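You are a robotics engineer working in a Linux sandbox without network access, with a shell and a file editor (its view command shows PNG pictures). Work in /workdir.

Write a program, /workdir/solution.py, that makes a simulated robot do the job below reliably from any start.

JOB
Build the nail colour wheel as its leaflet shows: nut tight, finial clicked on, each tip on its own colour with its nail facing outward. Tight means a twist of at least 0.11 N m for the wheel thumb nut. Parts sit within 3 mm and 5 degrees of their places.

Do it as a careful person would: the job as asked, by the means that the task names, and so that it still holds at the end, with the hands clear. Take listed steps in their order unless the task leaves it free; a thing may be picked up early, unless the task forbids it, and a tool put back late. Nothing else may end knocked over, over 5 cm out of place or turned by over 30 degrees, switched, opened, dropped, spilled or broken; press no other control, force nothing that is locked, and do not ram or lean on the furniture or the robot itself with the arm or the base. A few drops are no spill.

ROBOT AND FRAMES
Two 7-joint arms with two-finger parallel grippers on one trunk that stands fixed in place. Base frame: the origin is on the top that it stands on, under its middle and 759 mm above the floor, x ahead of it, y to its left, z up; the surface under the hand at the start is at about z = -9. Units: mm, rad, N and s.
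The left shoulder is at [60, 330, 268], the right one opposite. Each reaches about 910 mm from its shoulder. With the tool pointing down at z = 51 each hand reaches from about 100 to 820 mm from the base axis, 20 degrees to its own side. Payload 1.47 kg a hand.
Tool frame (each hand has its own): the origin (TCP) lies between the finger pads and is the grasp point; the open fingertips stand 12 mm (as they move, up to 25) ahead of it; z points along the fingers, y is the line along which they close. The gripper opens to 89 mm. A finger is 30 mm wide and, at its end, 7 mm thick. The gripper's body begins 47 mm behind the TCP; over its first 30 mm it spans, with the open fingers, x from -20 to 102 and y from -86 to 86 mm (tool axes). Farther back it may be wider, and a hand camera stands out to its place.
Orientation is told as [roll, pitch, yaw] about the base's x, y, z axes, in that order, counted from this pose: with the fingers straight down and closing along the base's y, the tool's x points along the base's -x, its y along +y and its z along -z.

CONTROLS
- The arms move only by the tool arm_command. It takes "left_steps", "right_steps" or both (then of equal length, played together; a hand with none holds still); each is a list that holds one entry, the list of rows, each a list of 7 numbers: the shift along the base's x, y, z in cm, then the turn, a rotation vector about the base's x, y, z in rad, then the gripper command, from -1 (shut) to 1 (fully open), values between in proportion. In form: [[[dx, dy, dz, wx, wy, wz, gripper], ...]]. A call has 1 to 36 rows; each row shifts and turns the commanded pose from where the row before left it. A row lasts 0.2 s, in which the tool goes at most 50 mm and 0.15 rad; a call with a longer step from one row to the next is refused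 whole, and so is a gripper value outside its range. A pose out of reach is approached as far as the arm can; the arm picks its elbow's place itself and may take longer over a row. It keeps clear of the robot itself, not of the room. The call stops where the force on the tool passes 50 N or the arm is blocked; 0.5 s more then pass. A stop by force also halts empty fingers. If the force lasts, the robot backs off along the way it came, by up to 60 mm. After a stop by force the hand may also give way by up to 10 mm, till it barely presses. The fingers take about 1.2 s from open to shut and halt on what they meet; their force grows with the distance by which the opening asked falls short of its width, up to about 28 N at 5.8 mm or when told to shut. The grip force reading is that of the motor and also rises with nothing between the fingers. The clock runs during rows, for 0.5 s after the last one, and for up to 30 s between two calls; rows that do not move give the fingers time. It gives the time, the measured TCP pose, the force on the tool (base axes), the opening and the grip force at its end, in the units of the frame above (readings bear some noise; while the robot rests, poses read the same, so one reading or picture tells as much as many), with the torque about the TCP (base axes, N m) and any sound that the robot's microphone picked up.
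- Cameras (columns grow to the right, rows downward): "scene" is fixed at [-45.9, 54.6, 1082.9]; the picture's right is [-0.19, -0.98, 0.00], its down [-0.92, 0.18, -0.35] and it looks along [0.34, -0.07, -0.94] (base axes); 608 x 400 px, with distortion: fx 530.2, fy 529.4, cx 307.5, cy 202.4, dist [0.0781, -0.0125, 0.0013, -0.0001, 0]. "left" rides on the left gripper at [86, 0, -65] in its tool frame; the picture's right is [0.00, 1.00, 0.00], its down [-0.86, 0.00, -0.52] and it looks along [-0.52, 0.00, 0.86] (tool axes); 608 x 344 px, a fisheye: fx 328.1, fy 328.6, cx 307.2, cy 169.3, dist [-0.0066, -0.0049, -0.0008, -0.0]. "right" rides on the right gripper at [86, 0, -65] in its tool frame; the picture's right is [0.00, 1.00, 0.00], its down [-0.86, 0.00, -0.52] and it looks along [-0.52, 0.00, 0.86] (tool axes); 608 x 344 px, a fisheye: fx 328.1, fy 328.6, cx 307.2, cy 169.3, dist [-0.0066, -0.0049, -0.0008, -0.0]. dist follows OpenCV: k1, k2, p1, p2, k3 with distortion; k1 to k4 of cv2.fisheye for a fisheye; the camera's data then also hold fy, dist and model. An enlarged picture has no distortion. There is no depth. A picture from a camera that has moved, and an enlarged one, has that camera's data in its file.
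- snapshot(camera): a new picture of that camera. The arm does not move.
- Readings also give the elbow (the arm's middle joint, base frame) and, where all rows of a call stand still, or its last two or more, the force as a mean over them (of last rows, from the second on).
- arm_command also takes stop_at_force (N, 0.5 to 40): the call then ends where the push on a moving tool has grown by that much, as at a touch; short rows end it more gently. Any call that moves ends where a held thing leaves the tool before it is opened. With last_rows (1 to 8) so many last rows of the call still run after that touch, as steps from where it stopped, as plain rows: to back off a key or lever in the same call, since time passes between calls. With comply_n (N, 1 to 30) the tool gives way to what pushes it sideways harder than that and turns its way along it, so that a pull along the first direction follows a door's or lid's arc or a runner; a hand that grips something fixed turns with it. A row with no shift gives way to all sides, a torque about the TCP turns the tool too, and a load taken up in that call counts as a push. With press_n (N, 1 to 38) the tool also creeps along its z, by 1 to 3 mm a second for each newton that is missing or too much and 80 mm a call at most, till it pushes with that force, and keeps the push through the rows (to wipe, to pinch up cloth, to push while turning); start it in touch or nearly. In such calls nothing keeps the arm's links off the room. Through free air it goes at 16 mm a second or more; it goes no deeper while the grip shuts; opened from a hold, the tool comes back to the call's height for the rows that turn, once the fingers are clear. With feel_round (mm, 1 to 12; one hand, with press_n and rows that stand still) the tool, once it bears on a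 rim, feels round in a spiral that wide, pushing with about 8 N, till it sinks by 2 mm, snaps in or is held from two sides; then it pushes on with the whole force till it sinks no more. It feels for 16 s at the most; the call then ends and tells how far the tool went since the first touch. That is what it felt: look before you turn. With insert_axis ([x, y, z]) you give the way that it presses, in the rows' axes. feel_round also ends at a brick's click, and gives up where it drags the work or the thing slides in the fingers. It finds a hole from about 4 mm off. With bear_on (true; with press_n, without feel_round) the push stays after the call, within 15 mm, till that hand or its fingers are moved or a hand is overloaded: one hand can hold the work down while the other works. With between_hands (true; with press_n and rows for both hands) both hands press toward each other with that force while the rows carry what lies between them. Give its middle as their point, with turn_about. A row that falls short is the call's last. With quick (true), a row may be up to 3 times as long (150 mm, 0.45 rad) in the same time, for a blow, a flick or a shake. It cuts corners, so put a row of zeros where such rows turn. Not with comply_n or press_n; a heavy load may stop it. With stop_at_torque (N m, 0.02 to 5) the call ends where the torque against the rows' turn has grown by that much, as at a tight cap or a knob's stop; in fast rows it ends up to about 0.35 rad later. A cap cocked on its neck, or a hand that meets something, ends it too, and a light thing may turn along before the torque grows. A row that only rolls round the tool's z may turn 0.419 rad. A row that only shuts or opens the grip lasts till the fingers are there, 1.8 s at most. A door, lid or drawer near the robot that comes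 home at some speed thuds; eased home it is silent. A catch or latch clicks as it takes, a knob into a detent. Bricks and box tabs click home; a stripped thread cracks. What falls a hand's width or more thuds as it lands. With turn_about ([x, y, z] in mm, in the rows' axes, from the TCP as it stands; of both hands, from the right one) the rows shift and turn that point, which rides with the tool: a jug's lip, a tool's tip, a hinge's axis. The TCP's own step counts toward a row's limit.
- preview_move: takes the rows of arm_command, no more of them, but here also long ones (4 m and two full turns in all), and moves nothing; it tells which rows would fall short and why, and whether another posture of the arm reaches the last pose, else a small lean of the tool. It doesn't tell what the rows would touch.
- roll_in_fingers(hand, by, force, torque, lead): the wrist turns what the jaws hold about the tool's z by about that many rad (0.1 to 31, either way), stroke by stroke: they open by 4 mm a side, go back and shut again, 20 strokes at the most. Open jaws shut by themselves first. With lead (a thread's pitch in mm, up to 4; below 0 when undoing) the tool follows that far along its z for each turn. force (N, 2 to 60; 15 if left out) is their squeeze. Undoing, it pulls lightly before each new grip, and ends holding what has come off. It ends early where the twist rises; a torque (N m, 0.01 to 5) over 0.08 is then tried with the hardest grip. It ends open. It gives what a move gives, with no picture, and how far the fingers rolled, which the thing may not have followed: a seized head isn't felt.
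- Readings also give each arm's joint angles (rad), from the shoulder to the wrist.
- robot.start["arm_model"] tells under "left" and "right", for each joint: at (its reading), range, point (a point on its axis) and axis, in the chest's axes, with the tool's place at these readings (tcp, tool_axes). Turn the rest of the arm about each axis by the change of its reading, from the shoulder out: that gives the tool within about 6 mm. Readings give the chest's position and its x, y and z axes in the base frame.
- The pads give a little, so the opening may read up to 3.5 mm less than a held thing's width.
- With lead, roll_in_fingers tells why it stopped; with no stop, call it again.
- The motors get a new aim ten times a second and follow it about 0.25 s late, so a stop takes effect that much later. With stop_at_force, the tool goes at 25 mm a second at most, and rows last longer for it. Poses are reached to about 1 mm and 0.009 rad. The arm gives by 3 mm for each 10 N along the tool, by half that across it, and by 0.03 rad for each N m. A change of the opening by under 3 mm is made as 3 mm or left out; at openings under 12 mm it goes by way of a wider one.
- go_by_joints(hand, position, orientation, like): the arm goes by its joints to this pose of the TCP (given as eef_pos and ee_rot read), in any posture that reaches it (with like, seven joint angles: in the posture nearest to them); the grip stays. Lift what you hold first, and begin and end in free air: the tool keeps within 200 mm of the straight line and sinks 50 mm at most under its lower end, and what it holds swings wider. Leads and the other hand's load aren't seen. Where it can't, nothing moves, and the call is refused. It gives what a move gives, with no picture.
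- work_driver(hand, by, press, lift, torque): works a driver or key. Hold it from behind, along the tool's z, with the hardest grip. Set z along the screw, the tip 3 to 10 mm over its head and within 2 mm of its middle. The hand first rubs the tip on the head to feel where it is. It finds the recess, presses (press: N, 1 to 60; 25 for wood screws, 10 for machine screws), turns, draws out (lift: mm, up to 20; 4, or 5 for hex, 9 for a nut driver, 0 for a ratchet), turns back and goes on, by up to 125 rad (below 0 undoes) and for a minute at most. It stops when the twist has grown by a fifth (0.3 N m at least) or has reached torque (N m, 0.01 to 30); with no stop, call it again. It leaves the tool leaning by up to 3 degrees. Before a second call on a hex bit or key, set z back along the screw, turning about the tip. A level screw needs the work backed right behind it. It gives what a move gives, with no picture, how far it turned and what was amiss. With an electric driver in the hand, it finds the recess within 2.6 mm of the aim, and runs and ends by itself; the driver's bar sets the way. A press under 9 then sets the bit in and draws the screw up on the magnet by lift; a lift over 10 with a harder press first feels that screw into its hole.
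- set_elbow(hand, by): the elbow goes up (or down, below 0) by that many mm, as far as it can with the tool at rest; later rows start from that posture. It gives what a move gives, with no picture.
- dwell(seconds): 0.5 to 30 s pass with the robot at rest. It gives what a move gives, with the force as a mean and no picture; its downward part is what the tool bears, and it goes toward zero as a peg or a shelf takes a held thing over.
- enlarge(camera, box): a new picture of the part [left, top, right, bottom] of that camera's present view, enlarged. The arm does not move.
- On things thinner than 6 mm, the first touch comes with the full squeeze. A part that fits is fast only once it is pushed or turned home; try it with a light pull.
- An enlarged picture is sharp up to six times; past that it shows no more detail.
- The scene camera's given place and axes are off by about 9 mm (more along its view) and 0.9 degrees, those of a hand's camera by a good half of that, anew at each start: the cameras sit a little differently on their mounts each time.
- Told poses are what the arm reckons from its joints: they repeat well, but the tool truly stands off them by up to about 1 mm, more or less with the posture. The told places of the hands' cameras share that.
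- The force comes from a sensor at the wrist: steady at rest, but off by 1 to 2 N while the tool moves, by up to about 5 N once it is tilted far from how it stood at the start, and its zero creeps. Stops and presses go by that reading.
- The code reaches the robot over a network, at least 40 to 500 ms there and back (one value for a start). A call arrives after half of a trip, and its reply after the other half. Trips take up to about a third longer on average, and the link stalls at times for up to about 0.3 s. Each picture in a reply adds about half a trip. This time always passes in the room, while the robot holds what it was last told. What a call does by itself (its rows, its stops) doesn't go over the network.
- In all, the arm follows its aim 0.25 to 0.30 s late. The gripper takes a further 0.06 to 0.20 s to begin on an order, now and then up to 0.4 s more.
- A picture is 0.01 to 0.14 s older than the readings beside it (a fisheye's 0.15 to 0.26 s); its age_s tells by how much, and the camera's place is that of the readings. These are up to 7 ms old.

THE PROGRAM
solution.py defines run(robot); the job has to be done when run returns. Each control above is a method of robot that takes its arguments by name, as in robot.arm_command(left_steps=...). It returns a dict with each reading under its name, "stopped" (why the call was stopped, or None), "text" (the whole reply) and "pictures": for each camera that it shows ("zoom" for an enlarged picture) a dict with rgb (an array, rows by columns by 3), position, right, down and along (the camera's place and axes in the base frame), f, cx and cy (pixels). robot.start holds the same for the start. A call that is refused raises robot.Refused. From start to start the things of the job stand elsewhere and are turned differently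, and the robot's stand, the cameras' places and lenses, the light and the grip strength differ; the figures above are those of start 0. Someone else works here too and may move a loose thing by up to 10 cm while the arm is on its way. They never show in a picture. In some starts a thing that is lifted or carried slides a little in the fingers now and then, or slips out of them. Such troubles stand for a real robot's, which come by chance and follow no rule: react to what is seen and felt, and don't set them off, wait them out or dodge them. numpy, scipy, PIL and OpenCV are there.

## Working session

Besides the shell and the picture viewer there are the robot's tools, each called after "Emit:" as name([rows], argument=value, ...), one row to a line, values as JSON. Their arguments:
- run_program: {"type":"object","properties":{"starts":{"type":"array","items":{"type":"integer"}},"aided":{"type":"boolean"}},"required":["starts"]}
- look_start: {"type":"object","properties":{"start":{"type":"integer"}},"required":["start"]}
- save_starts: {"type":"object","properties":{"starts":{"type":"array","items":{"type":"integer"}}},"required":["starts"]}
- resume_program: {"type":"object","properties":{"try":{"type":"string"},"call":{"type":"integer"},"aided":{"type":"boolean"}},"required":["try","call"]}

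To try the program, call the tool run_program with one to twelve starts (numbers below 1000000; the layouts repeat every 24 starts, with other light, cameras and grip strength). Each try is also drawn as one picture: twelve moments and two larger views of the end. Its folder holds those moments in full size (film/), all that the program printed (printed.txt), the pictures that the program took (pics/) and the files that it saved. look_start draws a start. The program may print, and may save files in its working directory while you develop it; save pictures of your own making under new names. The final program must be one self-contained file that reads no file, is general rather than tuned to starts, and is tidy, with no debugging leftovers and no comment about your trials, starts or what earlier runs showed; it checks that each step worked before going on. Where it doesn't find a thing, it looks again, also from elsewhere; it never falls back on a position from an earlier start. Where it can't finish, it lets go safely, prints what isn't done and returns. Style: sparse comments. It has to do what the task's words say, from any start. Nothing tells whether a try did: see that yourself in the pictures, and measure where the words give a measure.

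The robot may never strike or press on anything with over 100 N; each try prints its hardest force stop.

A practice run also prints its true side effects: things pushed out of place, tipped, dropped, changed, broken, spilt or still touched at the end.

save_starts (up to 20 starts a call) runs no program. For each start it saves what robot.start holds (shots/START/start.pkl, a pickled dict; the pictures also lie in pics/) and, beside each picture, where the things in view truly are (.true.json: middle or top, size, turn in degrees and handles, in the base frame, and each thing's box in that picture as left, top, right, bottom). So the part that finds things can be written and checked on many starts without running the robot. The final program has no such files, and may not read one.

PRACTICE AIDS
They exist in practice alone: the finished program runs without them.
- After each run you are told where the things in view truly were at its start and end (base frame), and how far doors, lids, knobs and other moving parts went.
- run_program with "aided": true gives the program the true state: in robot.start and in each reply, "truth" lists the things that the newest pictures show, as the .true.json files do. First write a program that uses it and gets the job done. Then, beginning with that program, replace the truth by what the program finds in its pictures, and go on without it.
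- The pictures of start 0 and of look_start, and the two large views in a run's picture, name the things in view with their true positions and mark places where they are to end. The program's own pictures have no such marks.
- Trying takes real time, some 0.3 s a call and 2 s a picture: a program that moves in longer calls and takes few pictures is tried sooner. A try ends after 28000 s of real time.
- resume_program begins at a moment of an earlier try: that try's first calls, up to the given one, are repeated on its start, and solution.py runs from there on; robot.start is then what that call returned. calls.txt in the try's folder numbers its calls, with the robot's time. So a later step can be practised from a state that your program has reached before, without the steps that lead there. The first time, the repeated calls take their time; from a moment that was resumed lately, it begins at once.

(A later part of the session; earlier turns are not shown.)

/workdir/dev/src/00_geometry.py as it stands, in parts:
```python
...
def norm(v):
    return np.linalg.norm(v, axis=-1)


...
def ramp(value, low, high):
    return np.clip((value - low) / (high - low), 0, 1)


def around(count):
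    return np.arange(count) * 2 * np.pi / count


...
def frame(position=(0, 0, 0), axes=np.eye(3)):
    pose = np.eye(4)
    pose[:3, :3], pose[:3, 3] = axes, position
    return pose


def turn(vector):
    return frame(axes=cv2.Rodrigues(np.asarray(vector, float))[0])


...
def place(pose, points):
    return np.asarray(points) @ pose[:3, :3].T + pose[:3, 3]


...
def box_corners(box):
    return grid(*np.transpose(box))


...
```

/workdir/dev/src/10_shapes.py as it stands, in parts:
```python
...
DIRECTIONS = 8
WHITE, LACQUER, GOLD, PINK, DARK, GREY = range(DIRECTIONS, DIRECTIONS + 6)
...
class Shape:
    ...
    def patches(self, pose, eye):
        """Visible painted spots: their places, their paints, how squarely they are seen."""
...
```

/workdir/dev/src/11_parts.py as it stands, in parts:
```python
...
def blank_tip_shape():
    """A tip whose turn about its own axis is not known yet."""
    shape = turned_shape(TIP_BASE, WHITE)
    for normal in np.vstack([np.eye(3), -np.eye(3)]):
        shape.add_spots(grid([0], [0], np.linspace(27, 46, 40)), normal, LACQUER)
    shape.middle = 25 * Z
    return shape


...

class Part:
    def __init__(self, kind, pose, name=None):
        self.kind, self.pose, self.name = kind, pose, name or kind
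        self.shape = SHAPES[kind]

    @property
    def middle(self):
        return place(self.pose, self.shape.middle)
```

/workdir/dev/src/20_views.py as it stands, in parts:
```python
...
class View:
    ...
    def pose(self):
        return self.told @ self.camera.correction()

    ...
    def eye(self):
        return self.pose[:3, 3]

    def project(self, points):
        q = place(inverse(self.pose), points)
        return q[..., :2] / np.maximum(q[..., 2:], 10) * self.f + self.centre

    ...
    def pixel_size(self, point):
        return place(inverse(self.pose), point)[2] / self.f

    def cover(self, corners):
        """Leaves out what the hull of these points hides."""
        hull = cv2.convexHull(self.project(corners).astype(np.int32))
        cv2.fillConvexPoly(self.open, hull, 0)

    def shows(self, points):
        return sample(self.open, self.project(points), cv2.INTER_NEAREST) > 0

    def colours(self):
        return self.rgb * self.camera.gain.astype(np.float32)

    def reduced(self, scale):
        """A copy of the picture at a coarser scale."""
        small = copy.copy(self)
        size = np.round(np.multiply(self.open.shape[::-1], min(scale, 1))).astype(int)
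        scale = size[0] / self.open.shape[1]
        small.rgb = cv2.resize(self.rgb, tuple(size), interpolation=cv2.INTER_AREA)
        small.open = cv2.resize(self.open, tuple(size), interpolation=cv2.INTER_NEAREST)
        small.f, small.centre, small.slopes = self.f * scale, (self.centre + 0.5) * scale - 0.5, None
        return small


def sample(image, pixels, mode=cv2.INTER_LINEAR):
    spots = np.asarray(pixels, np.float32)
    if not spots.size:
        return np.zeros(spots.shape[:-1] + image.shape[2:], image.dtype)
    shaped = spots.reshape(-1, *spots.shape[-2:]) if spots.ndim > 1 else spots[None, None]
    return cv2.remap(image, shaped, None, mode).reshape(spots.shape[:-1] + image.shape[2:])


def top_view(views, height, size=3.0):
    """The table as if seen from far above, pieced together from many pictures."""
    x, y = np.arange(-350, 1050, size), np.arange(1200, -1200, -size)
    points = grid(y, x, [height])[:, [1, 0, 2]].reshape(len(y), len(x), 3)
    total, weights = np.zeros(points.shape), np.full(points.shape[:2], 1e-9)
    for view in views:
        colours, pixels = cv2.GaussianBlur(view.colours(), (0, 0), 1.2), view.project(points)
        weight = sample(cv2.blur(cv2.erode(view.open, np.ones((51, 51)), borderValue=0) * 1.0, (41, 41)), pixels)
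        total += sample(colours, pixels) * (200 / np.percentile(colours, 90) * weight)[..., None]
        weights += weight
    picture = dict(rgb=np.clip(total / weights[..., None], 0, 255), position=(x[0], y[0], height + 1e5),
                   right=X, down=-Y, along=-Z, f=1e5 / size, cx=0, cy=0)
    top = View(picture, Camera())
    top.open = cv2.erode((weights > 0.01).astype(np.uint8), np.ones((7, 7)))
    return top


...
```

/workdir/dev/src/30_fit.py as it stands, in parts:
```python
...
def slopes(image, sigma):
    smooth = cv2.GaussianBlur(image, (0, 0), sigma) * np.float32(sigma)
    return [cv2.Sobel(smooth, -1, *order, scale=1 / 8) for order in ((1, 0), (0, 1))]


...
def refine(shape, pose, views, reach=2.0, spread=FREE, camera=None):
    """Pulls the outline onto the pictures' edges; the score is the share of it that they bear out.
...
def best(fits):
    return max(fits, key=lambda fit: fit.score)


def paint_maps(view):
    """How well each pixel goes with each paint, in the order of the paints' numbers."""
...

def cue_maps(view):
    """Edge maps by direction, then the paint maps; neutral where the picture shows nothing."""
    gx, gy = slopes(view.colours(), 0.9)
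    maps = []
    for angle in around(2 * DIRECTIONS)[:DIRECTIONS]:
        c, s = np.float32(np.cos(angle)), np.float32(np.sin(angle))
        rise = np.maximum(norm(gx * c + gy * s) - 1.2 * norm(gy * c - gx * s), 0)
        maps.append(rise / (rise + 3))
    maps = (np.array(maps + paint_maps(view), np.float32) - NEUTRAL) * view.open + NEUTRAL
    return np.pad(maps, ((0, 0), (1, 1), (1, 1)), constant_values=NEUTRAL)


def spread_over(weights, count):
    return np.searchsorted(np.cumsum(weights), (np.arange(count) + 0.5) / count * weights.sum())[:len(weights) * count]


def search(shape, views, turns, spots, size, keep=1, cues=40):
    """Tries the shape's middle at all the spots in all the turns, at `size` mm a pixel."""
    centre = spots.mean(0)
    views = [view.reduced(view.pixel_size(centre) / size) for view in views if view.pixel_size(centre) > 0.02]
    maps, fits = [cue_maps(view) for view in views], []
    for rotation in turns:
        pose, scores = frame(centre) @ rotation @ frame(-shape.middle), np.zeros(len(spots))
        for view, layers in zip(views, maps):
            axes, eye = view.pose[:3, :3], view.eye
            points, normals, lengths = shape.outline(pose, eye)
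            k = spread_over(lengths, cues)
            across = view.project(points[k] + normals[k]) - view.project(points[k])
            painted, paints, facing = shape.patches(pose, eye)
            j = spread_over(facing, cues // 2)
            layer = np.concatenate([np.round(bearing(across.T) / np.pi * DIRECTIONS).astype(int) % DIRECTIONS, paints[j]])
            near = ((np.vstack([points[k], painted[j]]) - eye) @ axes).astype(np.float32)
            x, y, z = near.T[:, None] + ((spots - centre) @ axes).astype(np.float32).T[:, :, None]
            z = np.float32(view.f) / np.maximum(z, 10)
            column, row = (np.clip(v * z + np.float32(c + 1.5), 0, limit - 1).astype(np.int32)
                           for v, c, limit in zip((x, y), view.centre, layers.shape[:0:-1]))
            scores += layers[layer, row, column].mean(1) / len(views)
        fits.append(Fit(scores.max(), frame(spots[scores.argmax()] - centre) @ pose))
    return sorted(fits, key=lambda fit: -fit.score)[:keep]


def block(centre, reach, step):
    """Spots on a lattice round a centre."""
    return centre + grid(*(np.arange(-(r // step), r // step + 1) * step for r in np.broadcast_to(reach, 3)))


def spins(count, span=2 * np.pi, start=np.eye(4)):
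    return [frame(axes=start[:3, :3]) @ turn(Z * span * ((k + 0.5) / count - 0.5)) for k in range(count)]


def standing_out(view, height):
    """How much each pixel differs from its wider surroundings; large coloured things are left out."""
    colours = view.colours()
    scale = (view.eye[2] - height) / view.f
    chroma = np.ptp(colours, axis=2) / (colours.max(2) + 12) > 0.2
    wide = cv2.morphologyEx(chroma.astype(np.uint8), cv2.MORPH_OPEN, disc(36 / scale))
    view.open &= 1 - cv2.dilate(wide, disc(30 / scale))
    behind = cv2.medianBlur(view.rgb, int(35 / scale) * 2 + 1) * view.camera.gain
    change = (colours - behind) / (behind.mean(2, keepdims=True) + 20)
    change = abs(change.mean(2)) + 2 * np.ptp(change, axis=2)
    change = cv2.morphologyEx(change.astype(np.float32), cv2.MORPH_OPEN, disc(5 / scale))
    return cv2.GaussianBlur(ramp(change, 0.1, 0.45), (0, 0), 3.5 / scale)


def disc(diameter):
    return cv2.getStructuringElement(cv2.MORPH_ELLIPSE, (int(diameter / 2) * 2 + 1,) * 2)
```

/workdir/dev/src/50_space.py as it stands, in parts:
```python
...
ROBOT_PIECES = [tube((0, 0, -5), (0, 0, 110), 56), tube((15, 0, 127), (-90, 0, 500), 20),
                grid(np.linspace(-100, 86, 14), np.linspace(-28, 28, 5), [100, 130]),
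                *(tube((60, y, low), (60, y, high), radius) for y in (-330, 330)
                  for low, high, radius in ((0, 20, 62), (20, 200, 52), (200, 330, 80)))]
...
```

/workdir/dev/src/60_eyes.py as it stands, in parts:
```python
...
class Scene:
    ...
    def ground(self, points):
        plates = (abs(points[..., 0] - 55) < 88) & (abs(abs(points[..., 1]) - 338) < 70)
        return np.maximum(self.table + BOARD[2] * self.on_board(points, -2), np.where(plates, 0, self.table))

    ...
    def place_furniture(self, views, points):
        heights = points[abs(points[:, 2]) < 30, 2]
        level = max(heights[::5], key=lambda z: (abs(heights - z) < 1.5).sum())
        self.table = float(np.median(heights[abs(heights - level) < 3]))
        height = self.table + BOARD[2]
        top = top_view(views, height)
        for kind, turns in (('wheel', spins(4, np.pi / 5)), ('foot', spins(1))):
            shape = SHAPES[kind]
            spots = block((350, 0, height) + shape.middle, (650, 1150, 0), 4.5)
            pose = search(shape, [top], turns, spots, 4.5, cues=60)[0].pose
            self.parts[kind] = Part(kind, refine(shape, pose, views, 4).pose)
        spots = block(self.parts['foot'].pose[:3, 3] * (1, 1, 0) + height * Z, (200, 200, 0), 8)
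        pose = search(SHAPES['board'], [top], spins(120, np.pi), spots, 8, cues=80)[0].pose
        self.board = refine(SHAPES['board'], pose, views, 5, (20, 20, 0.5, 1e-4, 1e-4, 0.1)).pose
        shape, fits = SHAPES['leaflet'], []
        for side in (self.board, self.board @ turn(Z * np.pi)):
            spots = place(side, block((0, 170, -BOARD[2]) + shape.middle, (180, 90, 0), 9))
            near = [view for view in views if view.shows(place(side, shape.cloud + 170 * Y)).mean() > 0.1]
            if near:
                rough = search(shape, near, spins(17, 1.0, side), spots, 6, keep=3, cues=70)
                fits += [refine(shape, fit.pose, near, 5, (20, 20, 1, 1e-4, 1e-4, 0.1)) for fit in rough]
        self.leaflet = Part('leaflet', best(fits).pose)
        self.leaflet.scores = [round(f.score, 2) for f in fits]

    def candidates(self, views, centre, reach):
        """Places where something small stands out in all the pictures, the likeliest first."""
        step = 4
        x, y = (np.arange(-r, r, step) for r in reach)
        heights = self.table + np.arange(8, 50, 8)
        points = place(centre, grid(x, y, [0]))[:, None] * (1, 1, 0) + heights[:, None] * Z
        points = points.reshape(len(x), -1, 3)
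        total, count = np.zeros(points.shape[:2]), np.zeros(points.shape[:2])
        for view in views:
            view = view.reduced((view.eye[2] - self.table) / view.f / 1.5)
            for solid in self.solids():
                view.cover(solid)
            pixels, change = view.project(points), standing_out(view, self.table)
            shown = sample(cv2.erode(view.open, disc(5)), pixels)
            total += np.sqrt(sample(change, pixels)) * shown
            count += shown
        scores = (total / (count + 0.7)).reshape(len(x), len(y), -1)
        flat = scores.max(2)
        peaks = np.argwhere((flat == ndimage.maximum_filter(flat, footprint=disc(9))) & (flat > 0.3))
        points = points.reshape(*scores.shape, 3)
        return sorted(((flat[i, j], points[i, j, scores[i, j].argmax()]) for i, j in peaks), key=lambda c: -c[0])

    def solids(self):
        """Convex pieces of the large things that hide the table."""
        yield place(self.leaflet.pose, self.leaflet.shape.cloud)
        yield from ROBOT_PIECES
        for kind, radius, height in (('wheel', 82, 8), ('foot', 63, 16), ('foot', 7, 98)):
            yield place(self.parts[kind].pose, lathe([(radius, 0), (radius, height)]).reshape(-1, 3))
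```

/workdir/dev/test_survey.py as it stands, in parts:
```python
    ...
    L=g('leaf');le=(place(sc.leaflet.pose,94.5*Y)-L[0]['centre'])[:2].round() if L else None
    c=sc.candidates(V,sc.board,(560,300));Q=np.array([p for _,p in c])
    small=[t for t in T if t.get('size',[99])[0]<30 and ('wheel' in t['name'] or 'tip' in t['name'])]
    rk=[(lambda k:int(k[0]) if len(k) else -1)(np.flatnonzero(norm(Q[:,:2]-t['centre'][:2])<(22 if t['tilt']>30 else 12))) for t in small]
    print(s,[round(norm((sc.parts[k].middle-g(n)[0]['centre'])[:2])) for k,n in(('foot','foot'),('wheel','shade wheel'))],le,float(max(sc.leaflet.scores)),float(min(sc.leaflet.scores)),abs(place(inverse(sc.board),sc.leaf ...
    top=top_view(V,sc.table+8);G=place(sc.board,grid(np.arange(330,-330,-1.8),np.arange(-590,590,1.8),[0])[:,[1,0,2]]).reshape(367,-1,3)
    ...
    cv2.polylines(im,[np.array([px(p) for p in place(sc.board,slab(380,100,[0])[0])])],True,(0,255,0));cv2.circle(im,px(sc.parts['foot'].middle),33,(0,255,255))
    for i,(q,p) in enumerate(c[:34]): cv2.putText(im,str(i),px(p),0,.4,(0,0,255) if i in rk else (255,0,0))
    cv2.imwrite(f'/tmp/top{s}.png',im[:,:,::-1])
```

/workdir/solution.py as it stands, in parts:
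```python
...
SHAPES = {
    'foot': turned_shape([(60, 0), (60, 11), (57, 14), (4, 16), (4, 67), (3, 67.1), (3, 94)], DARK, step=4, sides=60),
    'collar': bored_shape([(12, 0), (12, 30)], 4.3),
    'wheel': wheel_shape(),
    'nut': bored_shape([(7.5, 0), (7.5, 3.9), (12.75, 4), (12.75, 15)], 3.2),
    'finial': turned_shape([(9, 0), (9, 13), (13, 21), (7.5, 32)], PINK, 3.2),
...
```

View /tmp/m.png

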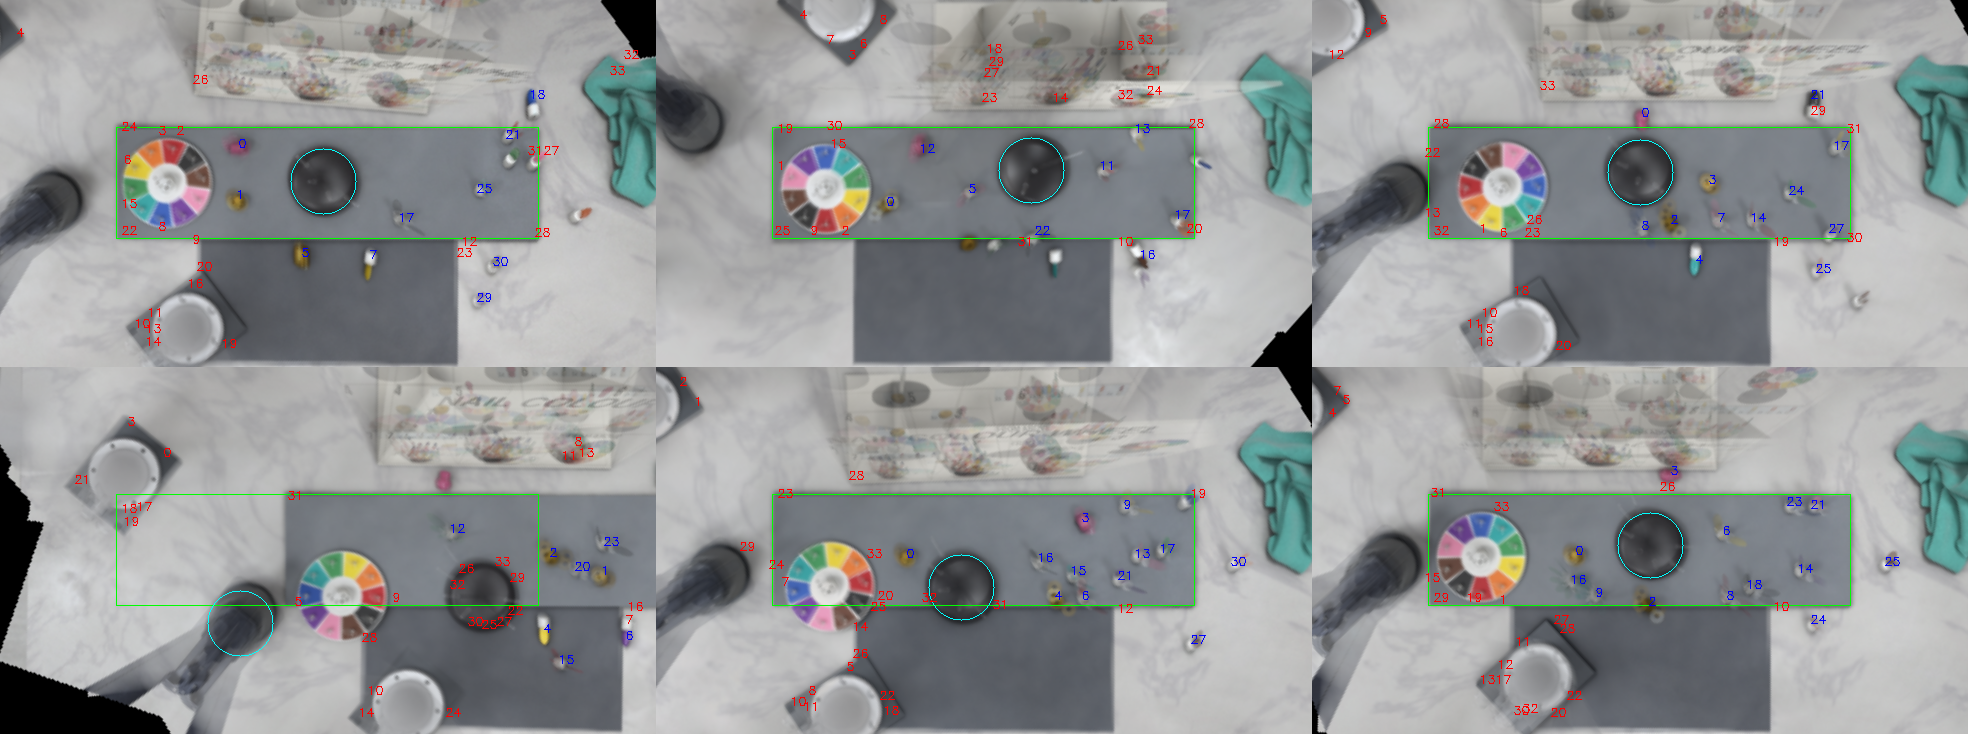

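```bash
cd /workdir; cat > dev/ed.py <<'E'
def sub(name,*pairs):
    import glob
    p=glob.glob(f'/workdir/dev/src/{name}*.py')[0] if name[0].isdigit() else name;s=open(p).read()
    for pr in pairs:
        if len(pr)==2: assert s.count(pr[0])==1,(s.count(pr[0]),pr[0]);s=s.replace(*pr)
        else:
            a=s.index(pr[0]);b=s.index(pr[1],a+1) if pr[1] else len(s);s=s[:a]+pr[2]+s[b:]
    open(p,'w').write(s)
E
PYTHONPATH=dev python3 - <<'E'
from ed import sub
sub('20',('    def reduced','\n\ndef sample','''    def reduced(self, scale, pixels=None):
        """A copy of the picture, or of the part that holds the given pixels, at a coarser scale."""
        size = np.array(self.open.shape[::-1])
        low, high = (0 * size, size) if pixels is None else np.clip([pixels.min(0), pixels.max(0)], 0, size)
        scale = min(scale, 1)
        shape = tuple(np.maximum((high - low) * scale, 4).astype(int))
        warp = np.column_stack([np.eye(2), -low]) * scale
        small = copy.copy(self)
        small.rgb = cv2.warpAffine(cv2.GaussianBlur(self.rgb, (0, 0), 0.4 / scale), warp, shape)
        small.open = cv2.warpAffine(self.open, warp, shape, flags=cv2.INTER_NEAREST)
        small.f, small.centre, small.slopes = self.f * scale, (self.centre - low) * scale, None
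        return small
'''),("cv2.blur(cv2.erode(view.open, np.ones((51, 51)), borderValue=0) * 1.0, (41, 41))","cv2.blur(view.open * 1.0, (61, 61), borderType=cv2.BORDER_CONSTANT) ** 8 * view.open"),
("(weights > 0.01).astype(np.uint8), np.ones((7, 7))","(weights > 1e-3).astype(np.uint8), np.ones((5, 5))"))
sub('30',("    views = [view.reduced(view.pixel_size(centre) / size) for view in views if view.pixel_size(centre) > 0.02]\n",
"""    bounds = box_corners([spots.min(0) - shape.radius - 12, spots.max(0) + shape.radius + 12])
    views = [view.reduced(view.pixel_size(centre) / size, view.project(bounds))
             for view in views if view.pixel_size(centre) > 0.02]
"""),
("def standing_out",'''def leanings(degrees, count):
    """Turns that tilt the axis by each of these angles, toward up to `count` sides."""
    return [turn(Z * side) @ turn(Y * tilt) for tilt in np.radians(degrees)
            for side in around(max(1, round(count * np.sin(tilt))))]


def rough_fit(kind, views, point):
    shape = SHAPES['blank tip' if kind == 'tip' else kind]
    return search(shape, views, leanings([0, 80 if kind == 'finial' else 90], 16), block(point, (15, 15, 12), 3), 2, cues=24)[0]


def close_fit(kind, views, point, reach):
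    """The best pose of a small part whose middle lies within reach of the point."""
    shape = SHAPES['blank tip' if kind == 'tip' else kind]
    turns = leanings([0, 25, 50, 70, 90, 110] + ([135, 180] if kind in ('nut', 'finial') else []), 24)
    poses = [fit.pose for fit in search(shape, views, turns, block(point, reach, 2.5), 1.5, keep=4, cues=30)]
    poses += [search(shape, views, [rotation], block(point, reach, 1.5), 1.0)[0].pose
              for rotation in (turns[0], turns[-1])]
    if kind == 'nut':
        poses += [pose @ frame(19.9 * Z) @ turn(X * np.pi) for pose in poses]
    if kind == 'tip':
        poses = [fit.pose for pose in poses for fit in
                 search(SHAPES[kind], views, spins(18, start=pose), block(place(pose, shape.middle), 3, 1), 0.8, keep=2)]
    fits = sorted((refine(SHAPES[kind], pose, views, 1.5) for pose in poses), key=lambda fit: -fit.score)
    return polished(kind, fits[0].pose, views)


def polished(kind, pose, views, spread=FREE):
    """Refines a pose; a tip is also tried turned a little and turned round."""
    spin = (0, -0.3, 0.3, np.pi - 0.25, np.pi, np.pi + 0.25) if kind == 'tip' else (0,)
    fit = best(refine(SHAPES[kind], pose @ turn(Z * angle), views, 1.2, spread) for angle in spin)
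    return refine(SHAPES[kind], fit.pose, views, 0.5, spread)


def paint_share(shape, pose, views):
    """How well the colours go with the shape's paints, by the paint that goes worst."""
    shares = {}
    for view in views:
        points, paints, _ = shape.patches(pose, view.eye)
        shown, maps = view.shows(points), paint_maps(view)
        for paint in set(paints[shown]):
            shares.setdefault(paint, []).extend(sample(maps[paint - DIRECTIONS], view.project(points[shown & (paints == paint)])))
    return min((np.mean(values) for values in shares.values()), default=0.0)


def paint_colour(shape, pose, view, paint):
    points, paints, facing = shape.patches(pose, view.eye)
    points = points[(paints == paint) & (facing > 0.3) & view.shows(points)]
    return sample(cv2.blur(view.colours(), (3, 3)), view.project(points))


def standing_out'''))
sub('60',("        top = top_view(views, height)\n","""        for view, piece in itertools.product(views, ROBOT_PIECES):
            view.cover(piece)
        top = top_view(views, height)
"""),("        yield from ROBOT_PIECES\n",""),
("        flat = scores.max(2)\n","    def solids",'''        points = points.reshape(*scores.shape, 3)
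        flat = scores.max(2) * (self.ground(points[:, :, 0]) != 0) * (norm(points[:, :, 0, :2]) > 60)
        flat *= norm((points[:, :, 0] - self.parts['wheel'].middle)[..., :2]) > 82
        peaks = np.argwhere((flat == ndimage.maximum_filter(flat, footprint=disc(7))) & (flat > 0.35))
        found = []
        for i, j in sorted(peaks, key=lambda peak: -flat[tuple(peak)])[:60]:
            point = points[i, j, 0] * (1, 1, 0) + (self.table + 21) * Z
            near = sorted((view for view in views if view.shows(point)), key=lambda view: norm(view.eye - point))[:4]
            if len(near) > 1:
                fits = {kind: rough_fit(kind, near, point) for kind in SMALL}
                kind = max(fits, key=lambda k: fits[k].score)
                found.append((fits[kind].score, place(fits[kind].pose, SHAPES[kind].middle), kind, flat[i, j]))
        found.sort(key=lambda c: -c[0])
        return [c for k, c in enumerate(found) if all(norm(c[1] - other[1]) > 14 for other in found[:k])]

'''))
sub('11',("class Part","SMALL = ('collar', 'nut', 'finial', 'tip')\n\n\nclass Part"),("}\n\n\nSMALL","}\nSMALL"),("    shape.middle = 25 * Z\n","    shape.middle, shape.radius = 24.75 * Z, 26\n"))
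sub('dev/test_survey.py',("[p for _,p in c]","[k[1] for k in c]"),("i,(q,p) in","i,(q,p,*_) in"),("<(22 if t['tilt']>30 else 12)","<10"),("round(c[max(rk)][0],2),","round(c[max(rk)][0],2),'wrongkind',[(t['name'][-3:],c[k][2]) for t,k in zip(small,rk) if k>=0 and c[k][2] not in t['name']],'fp',[(q[2],float(round(q[0],2)),float(round(q[3],2))) for k,q in enumerate(c) if k not in rk][:2],"),("c[:34]","c[:20]"))
E
cat > dev/par.sh <<'E'
#!/bin/bash
# par.sh script starts... : runs on two cores
export OMP_NUM_THREADS=1; s=$1; shift; a=("$@"); n=$(( (${#a[@]}+1)/2 ))
python3 $s ${a[@]:0:n} > /tmp/o1 2>&1 & python3 $s ${a[@]:n} > /tmp/o2 2>&1; wait; cat /tmp/o1 /tmp/o2 | sed 's/np.float[0-9]*//g'
E
chmod +x dev/par.sh; dev/par.sh dev/test_survey.py $(seq 24 47)
```

```text
24 [1, 1] [-1. -1.] 0.52 0.24 [ 31. 144.] 47 miss 3 [10, 17, 19] 0.55 wrongkind [('lar', 'nut')] fp [('collar', 0.68, 0.91), ('tip', 0.66, 0.53)] 5 16
25 [1, 1] [ 160. -424.] 0.16 0.14 [42. 97.] 55 miss 3 [8, 9, 10] 0.6 wrongkind [('lar', 'nut')] fp [('collar', 0.67, 0.63), ('tip', 0.58, 0.49)] 5 18
26 [1, 0] [-1. -0.] 0.52 0.04 [ 38. 149.] 52 miss 1 [10, 19, 20] 0.55 wrongkind [('lar', 'nut')] fp [('nut', 0.67, 0.5), ('tip', 0.61, 0.72)] 5 18
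27 [1, 1] [-1.  1.] 0.48 0.04 [ 23. 151.] 50 miss 0 [15, 17, 21] 0.48 wrongkind [] fp [('tip', 0.61, 0.4), ('tip', 0.59, 0.38)] 5 19
28 [1, 0] [ 0. -1.] 0.47 0.2 [ 34. 152.] 51 miss 0 [12, 14, 15] 0.59 wrongkind [('lar', 'nut')] fp [('finial', 0.65, 0.59), ('tip', 0.64, 0.89)] 5 19
29 [1, 0] None 0.43 0.07 [ 21. 136.] 46 miss 1 [13, 14, 15] 0.48 wrongkind [('lar', 'nut')] fp [('tip', 0.61, 0.74), ('tip', 0.56, 0.76)] 5 17
30 [1, 1] [1. 1.] 0.42 0.14 [ 47. 124.] 40 miss 0 [11, 12, 13] 0.52 wrongkind [('lar', 'nut')] fp [('tip', 0.56, 0.89), ('tip', 0.5, 0.57)] 5 17
31 [1, 0] [-62. -16.] 0.26 0.18 [78. 98.] 51 miss 2 [9, 12, 19] 0.55 wrongkind [] fp [('finial', 0.68, 0.55), ('tip', 0.6, 0.63)] 5 18
32 [1, 0] [-0.  1.] 0.42 0.04 [126. 137.] 48 miss 0 [10, 11, 20] 0.55 wrongkind [] fp [('nut', 0.61, 0.83), ('tip', 0.58, 0.46)] 5 18
33 [1, 1] [-0.  0.] 0.4 0.17 [  0. 138.] 42 miss 1 [10, 11, 12] 0.59 wrongkind [('lar', 'nut')] fp [('tip', 0.66, 0.41), ('finial', 0.59, 0.46)] 5 18
34 [0, 0] [-0.  0.] 0.43 0.03 [ 13. 144.] 53 miss 1 [9, 10, 17] 0.54 wrongkind [] fp [('finial', 0.62, 0.81), ('tip', 0.58, 0.55)] 5 21
35 [1, 1] [-2.  0.] 0.52 0.04 [  1. 137.] 51 miss 0 [15, 16, 17] 0.5 wrongkind [('lar', 'nut')] fp [('finial', 0.7, 0.74), ('tip', 0.6, 0.44)] 5 20
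36 [0, 1] [-0. -0.] 0.42 0.17 [ 51. 136.] 53 miss 1 [11, 17, 23] 0.5 wrongkind [] fp [('tip', 0.61, 0.59), ('tip', 0.58, 0.87)] 5 20
37 [1, 1] [-1. -1.] 0.48 0.03 [  5. 152.] 46 miss 0 [12, 20, 29] 0.49 wrongkind [('nut', 'tip')] fp [('collar', 0.73, 0.46), ('tip', 0.66, 0.53)] 5 19
38 [1, 1] [-0. -0.] 0.48 0.06 [  1. 149.] 48 miss 0 [13, 14, 24] 0.5 wrongkind [('lar', 'nut')] fp [('tip', 0.64, 0.4), ('finial', 0.63, 0.69)] 5 20
39 [1, 2] [ 1. -1.] 0.45 0.05 [ 30. 129.] 47 miss 0 [13, 14, 18] 0.56 wrongkind [('lar', 'nut')] fp [('collar', 0.63, 0.58), ('tip', 0.63, 0.49)] 5 19
40 [1, 1] [-368. -252.] 0.23 0.21 [172.  97.] 51 miss 0 [11, 15, 27] 0.53 wrongkind [] fp [('tip', 0.63, 0.59), ('tip', 0.6, 0.58)] 5 20
41 [1, 1] [-1.  0.] 0.48 0.03 [ 16. 143.] 54 miss 0 [11, 19, 24] 0.52 wrongkind [('lar', 'nut')] fp [('tip', 0.64, 0.45), ('collar', 0.63, 0.6)] 5 19
42 [1, 1] None 0.48 0.03 [  0. 139.] 50 miss 0 [13, 16, 18] 0.48 wrongkind [] fp [('tip', 0.7, 0.6), ('finial', 0.61, 0.74)] 5 20
43 [1, 1] [-1. -0.] 0.49 0.17 [ 11. 142.] 50 miss 0 [15, 16, 22] 0.48 wrongkind [] fp [('collar', 0.66, 0.45), ('nut', 0.65, 0.5)] 5 19
44 [1, 1] [-2. -1.] 0.42 0.09 [ 31. 130.] 52 miss 3 [9, 13, 19] 0.51 wrongkind [] fp [('tip', 0.62, 0.46), ('tip', 0.61, 0.76)] 5 18
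45 [0, 1] [-0. -1.] 0.47 0.11 [  9. 130.] 52 miss 1 [15, 17, 26] 0.53 wrongkind [('lar', 'nut')] fp [('collar', 0.71, 0.44), ('nut', 0.65, 0.44)] 5 18
46 [1, 1] [-2. -0.] 0.47 0.18 [ 11. 145.] 54 miss 0 [17, 23, 39] 0.43 wrongkind [('lar', 'nut')] fp [('tip', 0.63, 0.84), ('nut', 0.62, 0.92)] 5 22
47 [1, 1] [-1. -1.] 0.48 0.11 [  0. 149.] 45 miss 2 [13, 16, 26] 0.5 wrongkind [('tip', 'nut')] fp [('nut', 0.69, 0.46), ('finial', 0.65, 0.67)] 5 18
```

```bash
cd /workdir; PYTHONPATH=dev python3 - <<'E'
from ed import sub
sub('30',('def cue_maps','def spread_over','''def cue_maps(view, slack):
    """Edge maps by direction, then the paint maps; neutral where the picture shows nothing."""
    gx, gy = slopes(view.colours(), 0.8)
    maps = []
    for angle in around(2 * DIRECTIONS)[:DIRECTIONS]:
        c, s = np.float32(np.cos(angle)), np.float32(np.sin(angle))
        rise = norm(gx * c + gy * s)
        rise = np.maximum(rise - 0.8 * norm(gy * c - gx * s) - 0.7 * cv2.blur(rise, (5, 5)), 0)
        maps.append(cv2.dilate(rise / (rise + 2), disc(slack)))
    maps = (np.array(maps + paint_maps(view), np.float32) - NEUTRAL) * view.open + NEUTRAL
    return np.pad(maps, ((0, 0), (1, 1), (1, 1)), constant_values=NEUTRAL)


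'''),("keep=1, cues=40):","keep=1, cues=40, slack=1):"),("cue_maps(view) for","cue_maps(view, slack) for"),
("def rough_fit","def close_fit",'''def likely_kinds(views, point):
    """The small parts whose colours show near a point."""
    spots = block(point, 15, 3)
    views = [view.reduced(view.pixel_size(point), view.project(block(point, 40, 40))) for view in views]
    shares = np.mean([[sample(layer, view.project(spots)).mean() for layer in paint_maps(view)] for view in views], 0)
    return [kind for kind, paint in SMALL.items() if shares[paint - DIRECTIONS] > (0.01 if kind == 'tip' else 0.1)]


def spun(pose, views, keep):
    """The likeliest turns of a tip about its own axis."""
    shape = SHAPES['tip']
    return search(shape, views, spins(14, start=pose), block(place(pose, shape.middle), 3.6, 1.2), 1.0, keep)


def rough_fit(kind, views, point):
    shape = SHAPES['blank tip' if kind == 'tip' else kind]
    spots = block(point, (12, 12, 12), 2.4)
    fits = [search(shape, views, leanings([tilt], 20), spots, 1.8, cues=24)[0] for tilt in (0, 80 if kind == 'finial' else 90)]
    if kind == 'tip':
        fits = [spun(fit.pose, views, 1)[0] for fit in fits]
    fit = best(refine(SHAPES[kind], fit.pose, views, 1.5) for fit in fits)
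    return Fit(fit.score * ramp(paint_share(SHAPES[kind], fit.pose, views), 0, 0.8), fit.pose)


'''),("""        poses = [fit.pose for pose in poses for fit in
                 search(SHAPES[kind], views, spins(18, start=pose), block(place(pose, shape.middle), 3, 1), 0.8, keep=2)]
""","        poses = [fit.pose for pose in poses for fit in spun(pose, views, 2)]\n"),
("        shown, maps = view.shows(points), paint_maps(view)\n","""        view = view.reduced(2 * view.pixel_size(pose[:3, 3]), view.project(block(pose[:3, 3], 3 * shape.radius, 3 * shape.radius)))
        shown, maps = view.shows(points), paint_maps(view)
"""))
sub('11',("SMALL = ('collar', 'nut', 'finial', 'tip')","SMALL = {'collar': GOLD, 'nut': GOLD, 'finial': PINK, 'tip': LACQUER}"))
sub('60',("spots, 6, keep=3, cues=70)","spots, 2.5, keep=4, cues=100, slack=5)"),
("            if len(near) > 1:\n                fits = {kind: rough_fit(kind, near, point) for kind in SMALL}\n","            fits = {kind: rough_fit(kind, near, point) for kind in likely_kinds(near, point)} if len(near) > 1 else {}\n            if fits:\n"),("(self.table + 21)","(self.table + 22)"))
sub('dev/test_survey.py',("'wrongkind',","'wk',"))
E
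dev/par.sh dev/test_survey.py $(seq 24 47)
```

```text
24 [1, 1] [-1. -1.] 0.53 0.23 [ 32. 144.] 48 miss 3 [7, 9, 12] 0.22 wk [] fp [('collar', 0.27, 0.91), ('nut', 0.24, 0.89)] 5 17
25 [1, 1] [-1. -2.] 0.45 0.06 [120. 136.] 44 miss 2 [8, 11, 13] 0.16 wk [] fp [('collar', 0.25, 0.63), ('tip', 0.19, 0.84)] 5 18
26 [1, 0] [-1. -0.] 0.52 0.04 [ 38. 149.] 51 miss 0 [10, 11, 12] 0.23 wk [] fp [('tip', 0.23, 0.48), ('finial', 0.23, 0.45)] 5 20
27 [1, 1] [-1.  1.] 0.48 0.13 [ 23. 151.] 47 miss 0 [10, 11, 13] 0.17 wk [] fp [('tip', 0.17, 0.81), ('tip', 0.17, 0.57)] 5 21
28 [1, 0] [ 0. -1.] 0.47 0.16 [ 34. 152.] 50 miss 0 [10, 11, 12] 0.26 wk [] fp [('finial', 0.21, 0.59), ('tip', 0.18, 0.82)] 6 22
29 [1, 0] None 0.43 0.04 [ 21. 136.] 43 miss 0 [10, 11, 12] 0.14 wk [] fp [('tip', 0.11, 0.6), ('tip', 0.11, 0.49)] 5 17
30 [1, 1] [1. 1.] 0.45 0.12 [ 47. 123.] 41 miss 0 [10, 11, 12] 0.28 wk [] fp [('tip', 0.16, 0.65), ('tip', 0.15, 0.82)] 5 17
31 [1, 0] [-1. -1.] 0.47 0.19 [ 37. 145.] 50 miss 1 [9, 10, 11] 0.26 wk [] fp [('finial', 0.24, 0.55), ('tip', 0.18, 0.63)] 5 21
32 [1, 0] [0. 1.] 0.42 0.05 [127. 137.] 48 miss 0 [10, 11, 13] 0.19 wk [] fp [('tip', 0.19, 0.85), ('tip', 0.16, 0.52)] 6 20
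33 [1, 1] [-0.  0.] 0.4 0.16 [  0. 138.] 41 miss 0 [10, 11, 12] 0.25 wk [('lar', 'nut')] fp [('tip', 0.17, 0.84), ('tip', 0.11, 0.42)] 5 19
34 [0, 0] [-0.  0.] 0.43 0.06 [ 13. 144.] 52 miss 0 [10, 11, 20] 0.1 wk [] fp [('tip', 0.31, 0.67), ('finial', 0.17, 0.81)] 6 23
35 [1, 1] [-2.  0.] 0.52 0.05 [  1. 137.] 51 miss 0 [10, 11, 12] 0.25 wk [] fp [('collar', 0.23, 0.44), ('finial', 0.2, 0.74)] 6 23
36 [0, 1] [-0. -0.] 0.42 0.14 [ 51. 136.] 53 miss 0 [11, 12, 19] 0.1 wk [] fp [('tip', 0.3, 0.4), ('tip', 0.17, 0.69)] 5 20
37 [1, 1] [-1. -1.] 0.48 0.04 [  5. 152.] 44 miss 0 [11, 12, 18] 0.12 wk [] fp [('collar', 0.34, 0.5), ('nut', 0.25, 0.53)] 5 21
38 [1, 1] [-0. -1.] 0.48 0.04 [  1. 149.] 45 miss 0 [10, 11, 23] 0.08 wk [] fp [('finial', 0.2, 0.8), ('tip', 0.2, 0.62)] 5 21
39 [1, 2] [ 1. -1.] 0.44 0.06 [ 30. 129.] 46 miss 0 [10, 11, 12] 0.26 wk [] fp [('nut', 0.18, 0.58), ('tip', 0.18, 0.84)] 5 20
40 [1, 1] [-0. -2.] 0.47 0.21 [ 72. 148.] 52 miss 0 [10, 12, 14] 0.18 wk [] fp [('finial', 0.23, 0.54), ('tip', 0.2, 0.68)] 5 20
41 [1, 1] [-1.  0.] 0.48 0.03 [ 16. 143.] 51 miss 0 [10, 11, 12] 0.28 wk [] fp [('tip', 0.18, 0.81), ('tip', 0.18, 0.9)] 6 22
42 [1, 1] None 0.48 0.18 [  0. 139.] 50 miss 0 [10, 11, 13] 0.21 wk [] fp [('finial', 0.21, 0.74), ('tip', 0.19, 0.85)] 6 21
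43 [1, 1] [-1. -0.] 0.49 0.11 [ 11. 142.] 49 miss 0 [10, 11, 20] 0.09 wk [] fp [('collar', 0.22, 0.45), ('tip', 0.21, 0.83)] 6 21
44 [1, 1] [-1. -1.] 0.42 0.09 [ 30. 130.] 47 miss 2 [9, 12, 19] 0.11 wk [] fp [('tip', 0.22, 0.46), ('tip', 0.21, 0.84)] 5 19
45 [0, 1] [-0. -1.] 0.47 0.11 [  9. 130.] 52 miss 1 [9, 10, 12] 0.24 wk [] fp [('collar', 0.26, 0.44), ('finial', 0.22, 0.44)] 5 21
46 [1, 1] [-2. -0.] 0.47 0.15 [ 11. 145.] 55 miss 0 [10, 11, 12] 0.25 wk [('lar', 'nut')] fp [('tip', 0.21, 0.7), ('tip', 0.16, 0.8)] 6 24
47 [1, 1] [-1. -1.] 0.48 0.08 [  0. 149.] 51 miss 2 [8, 11, 19] 0.16 wk [] fp [('collar', 0.3, 0.46), ('collar', 0.27, 0.42)] 5 21
```

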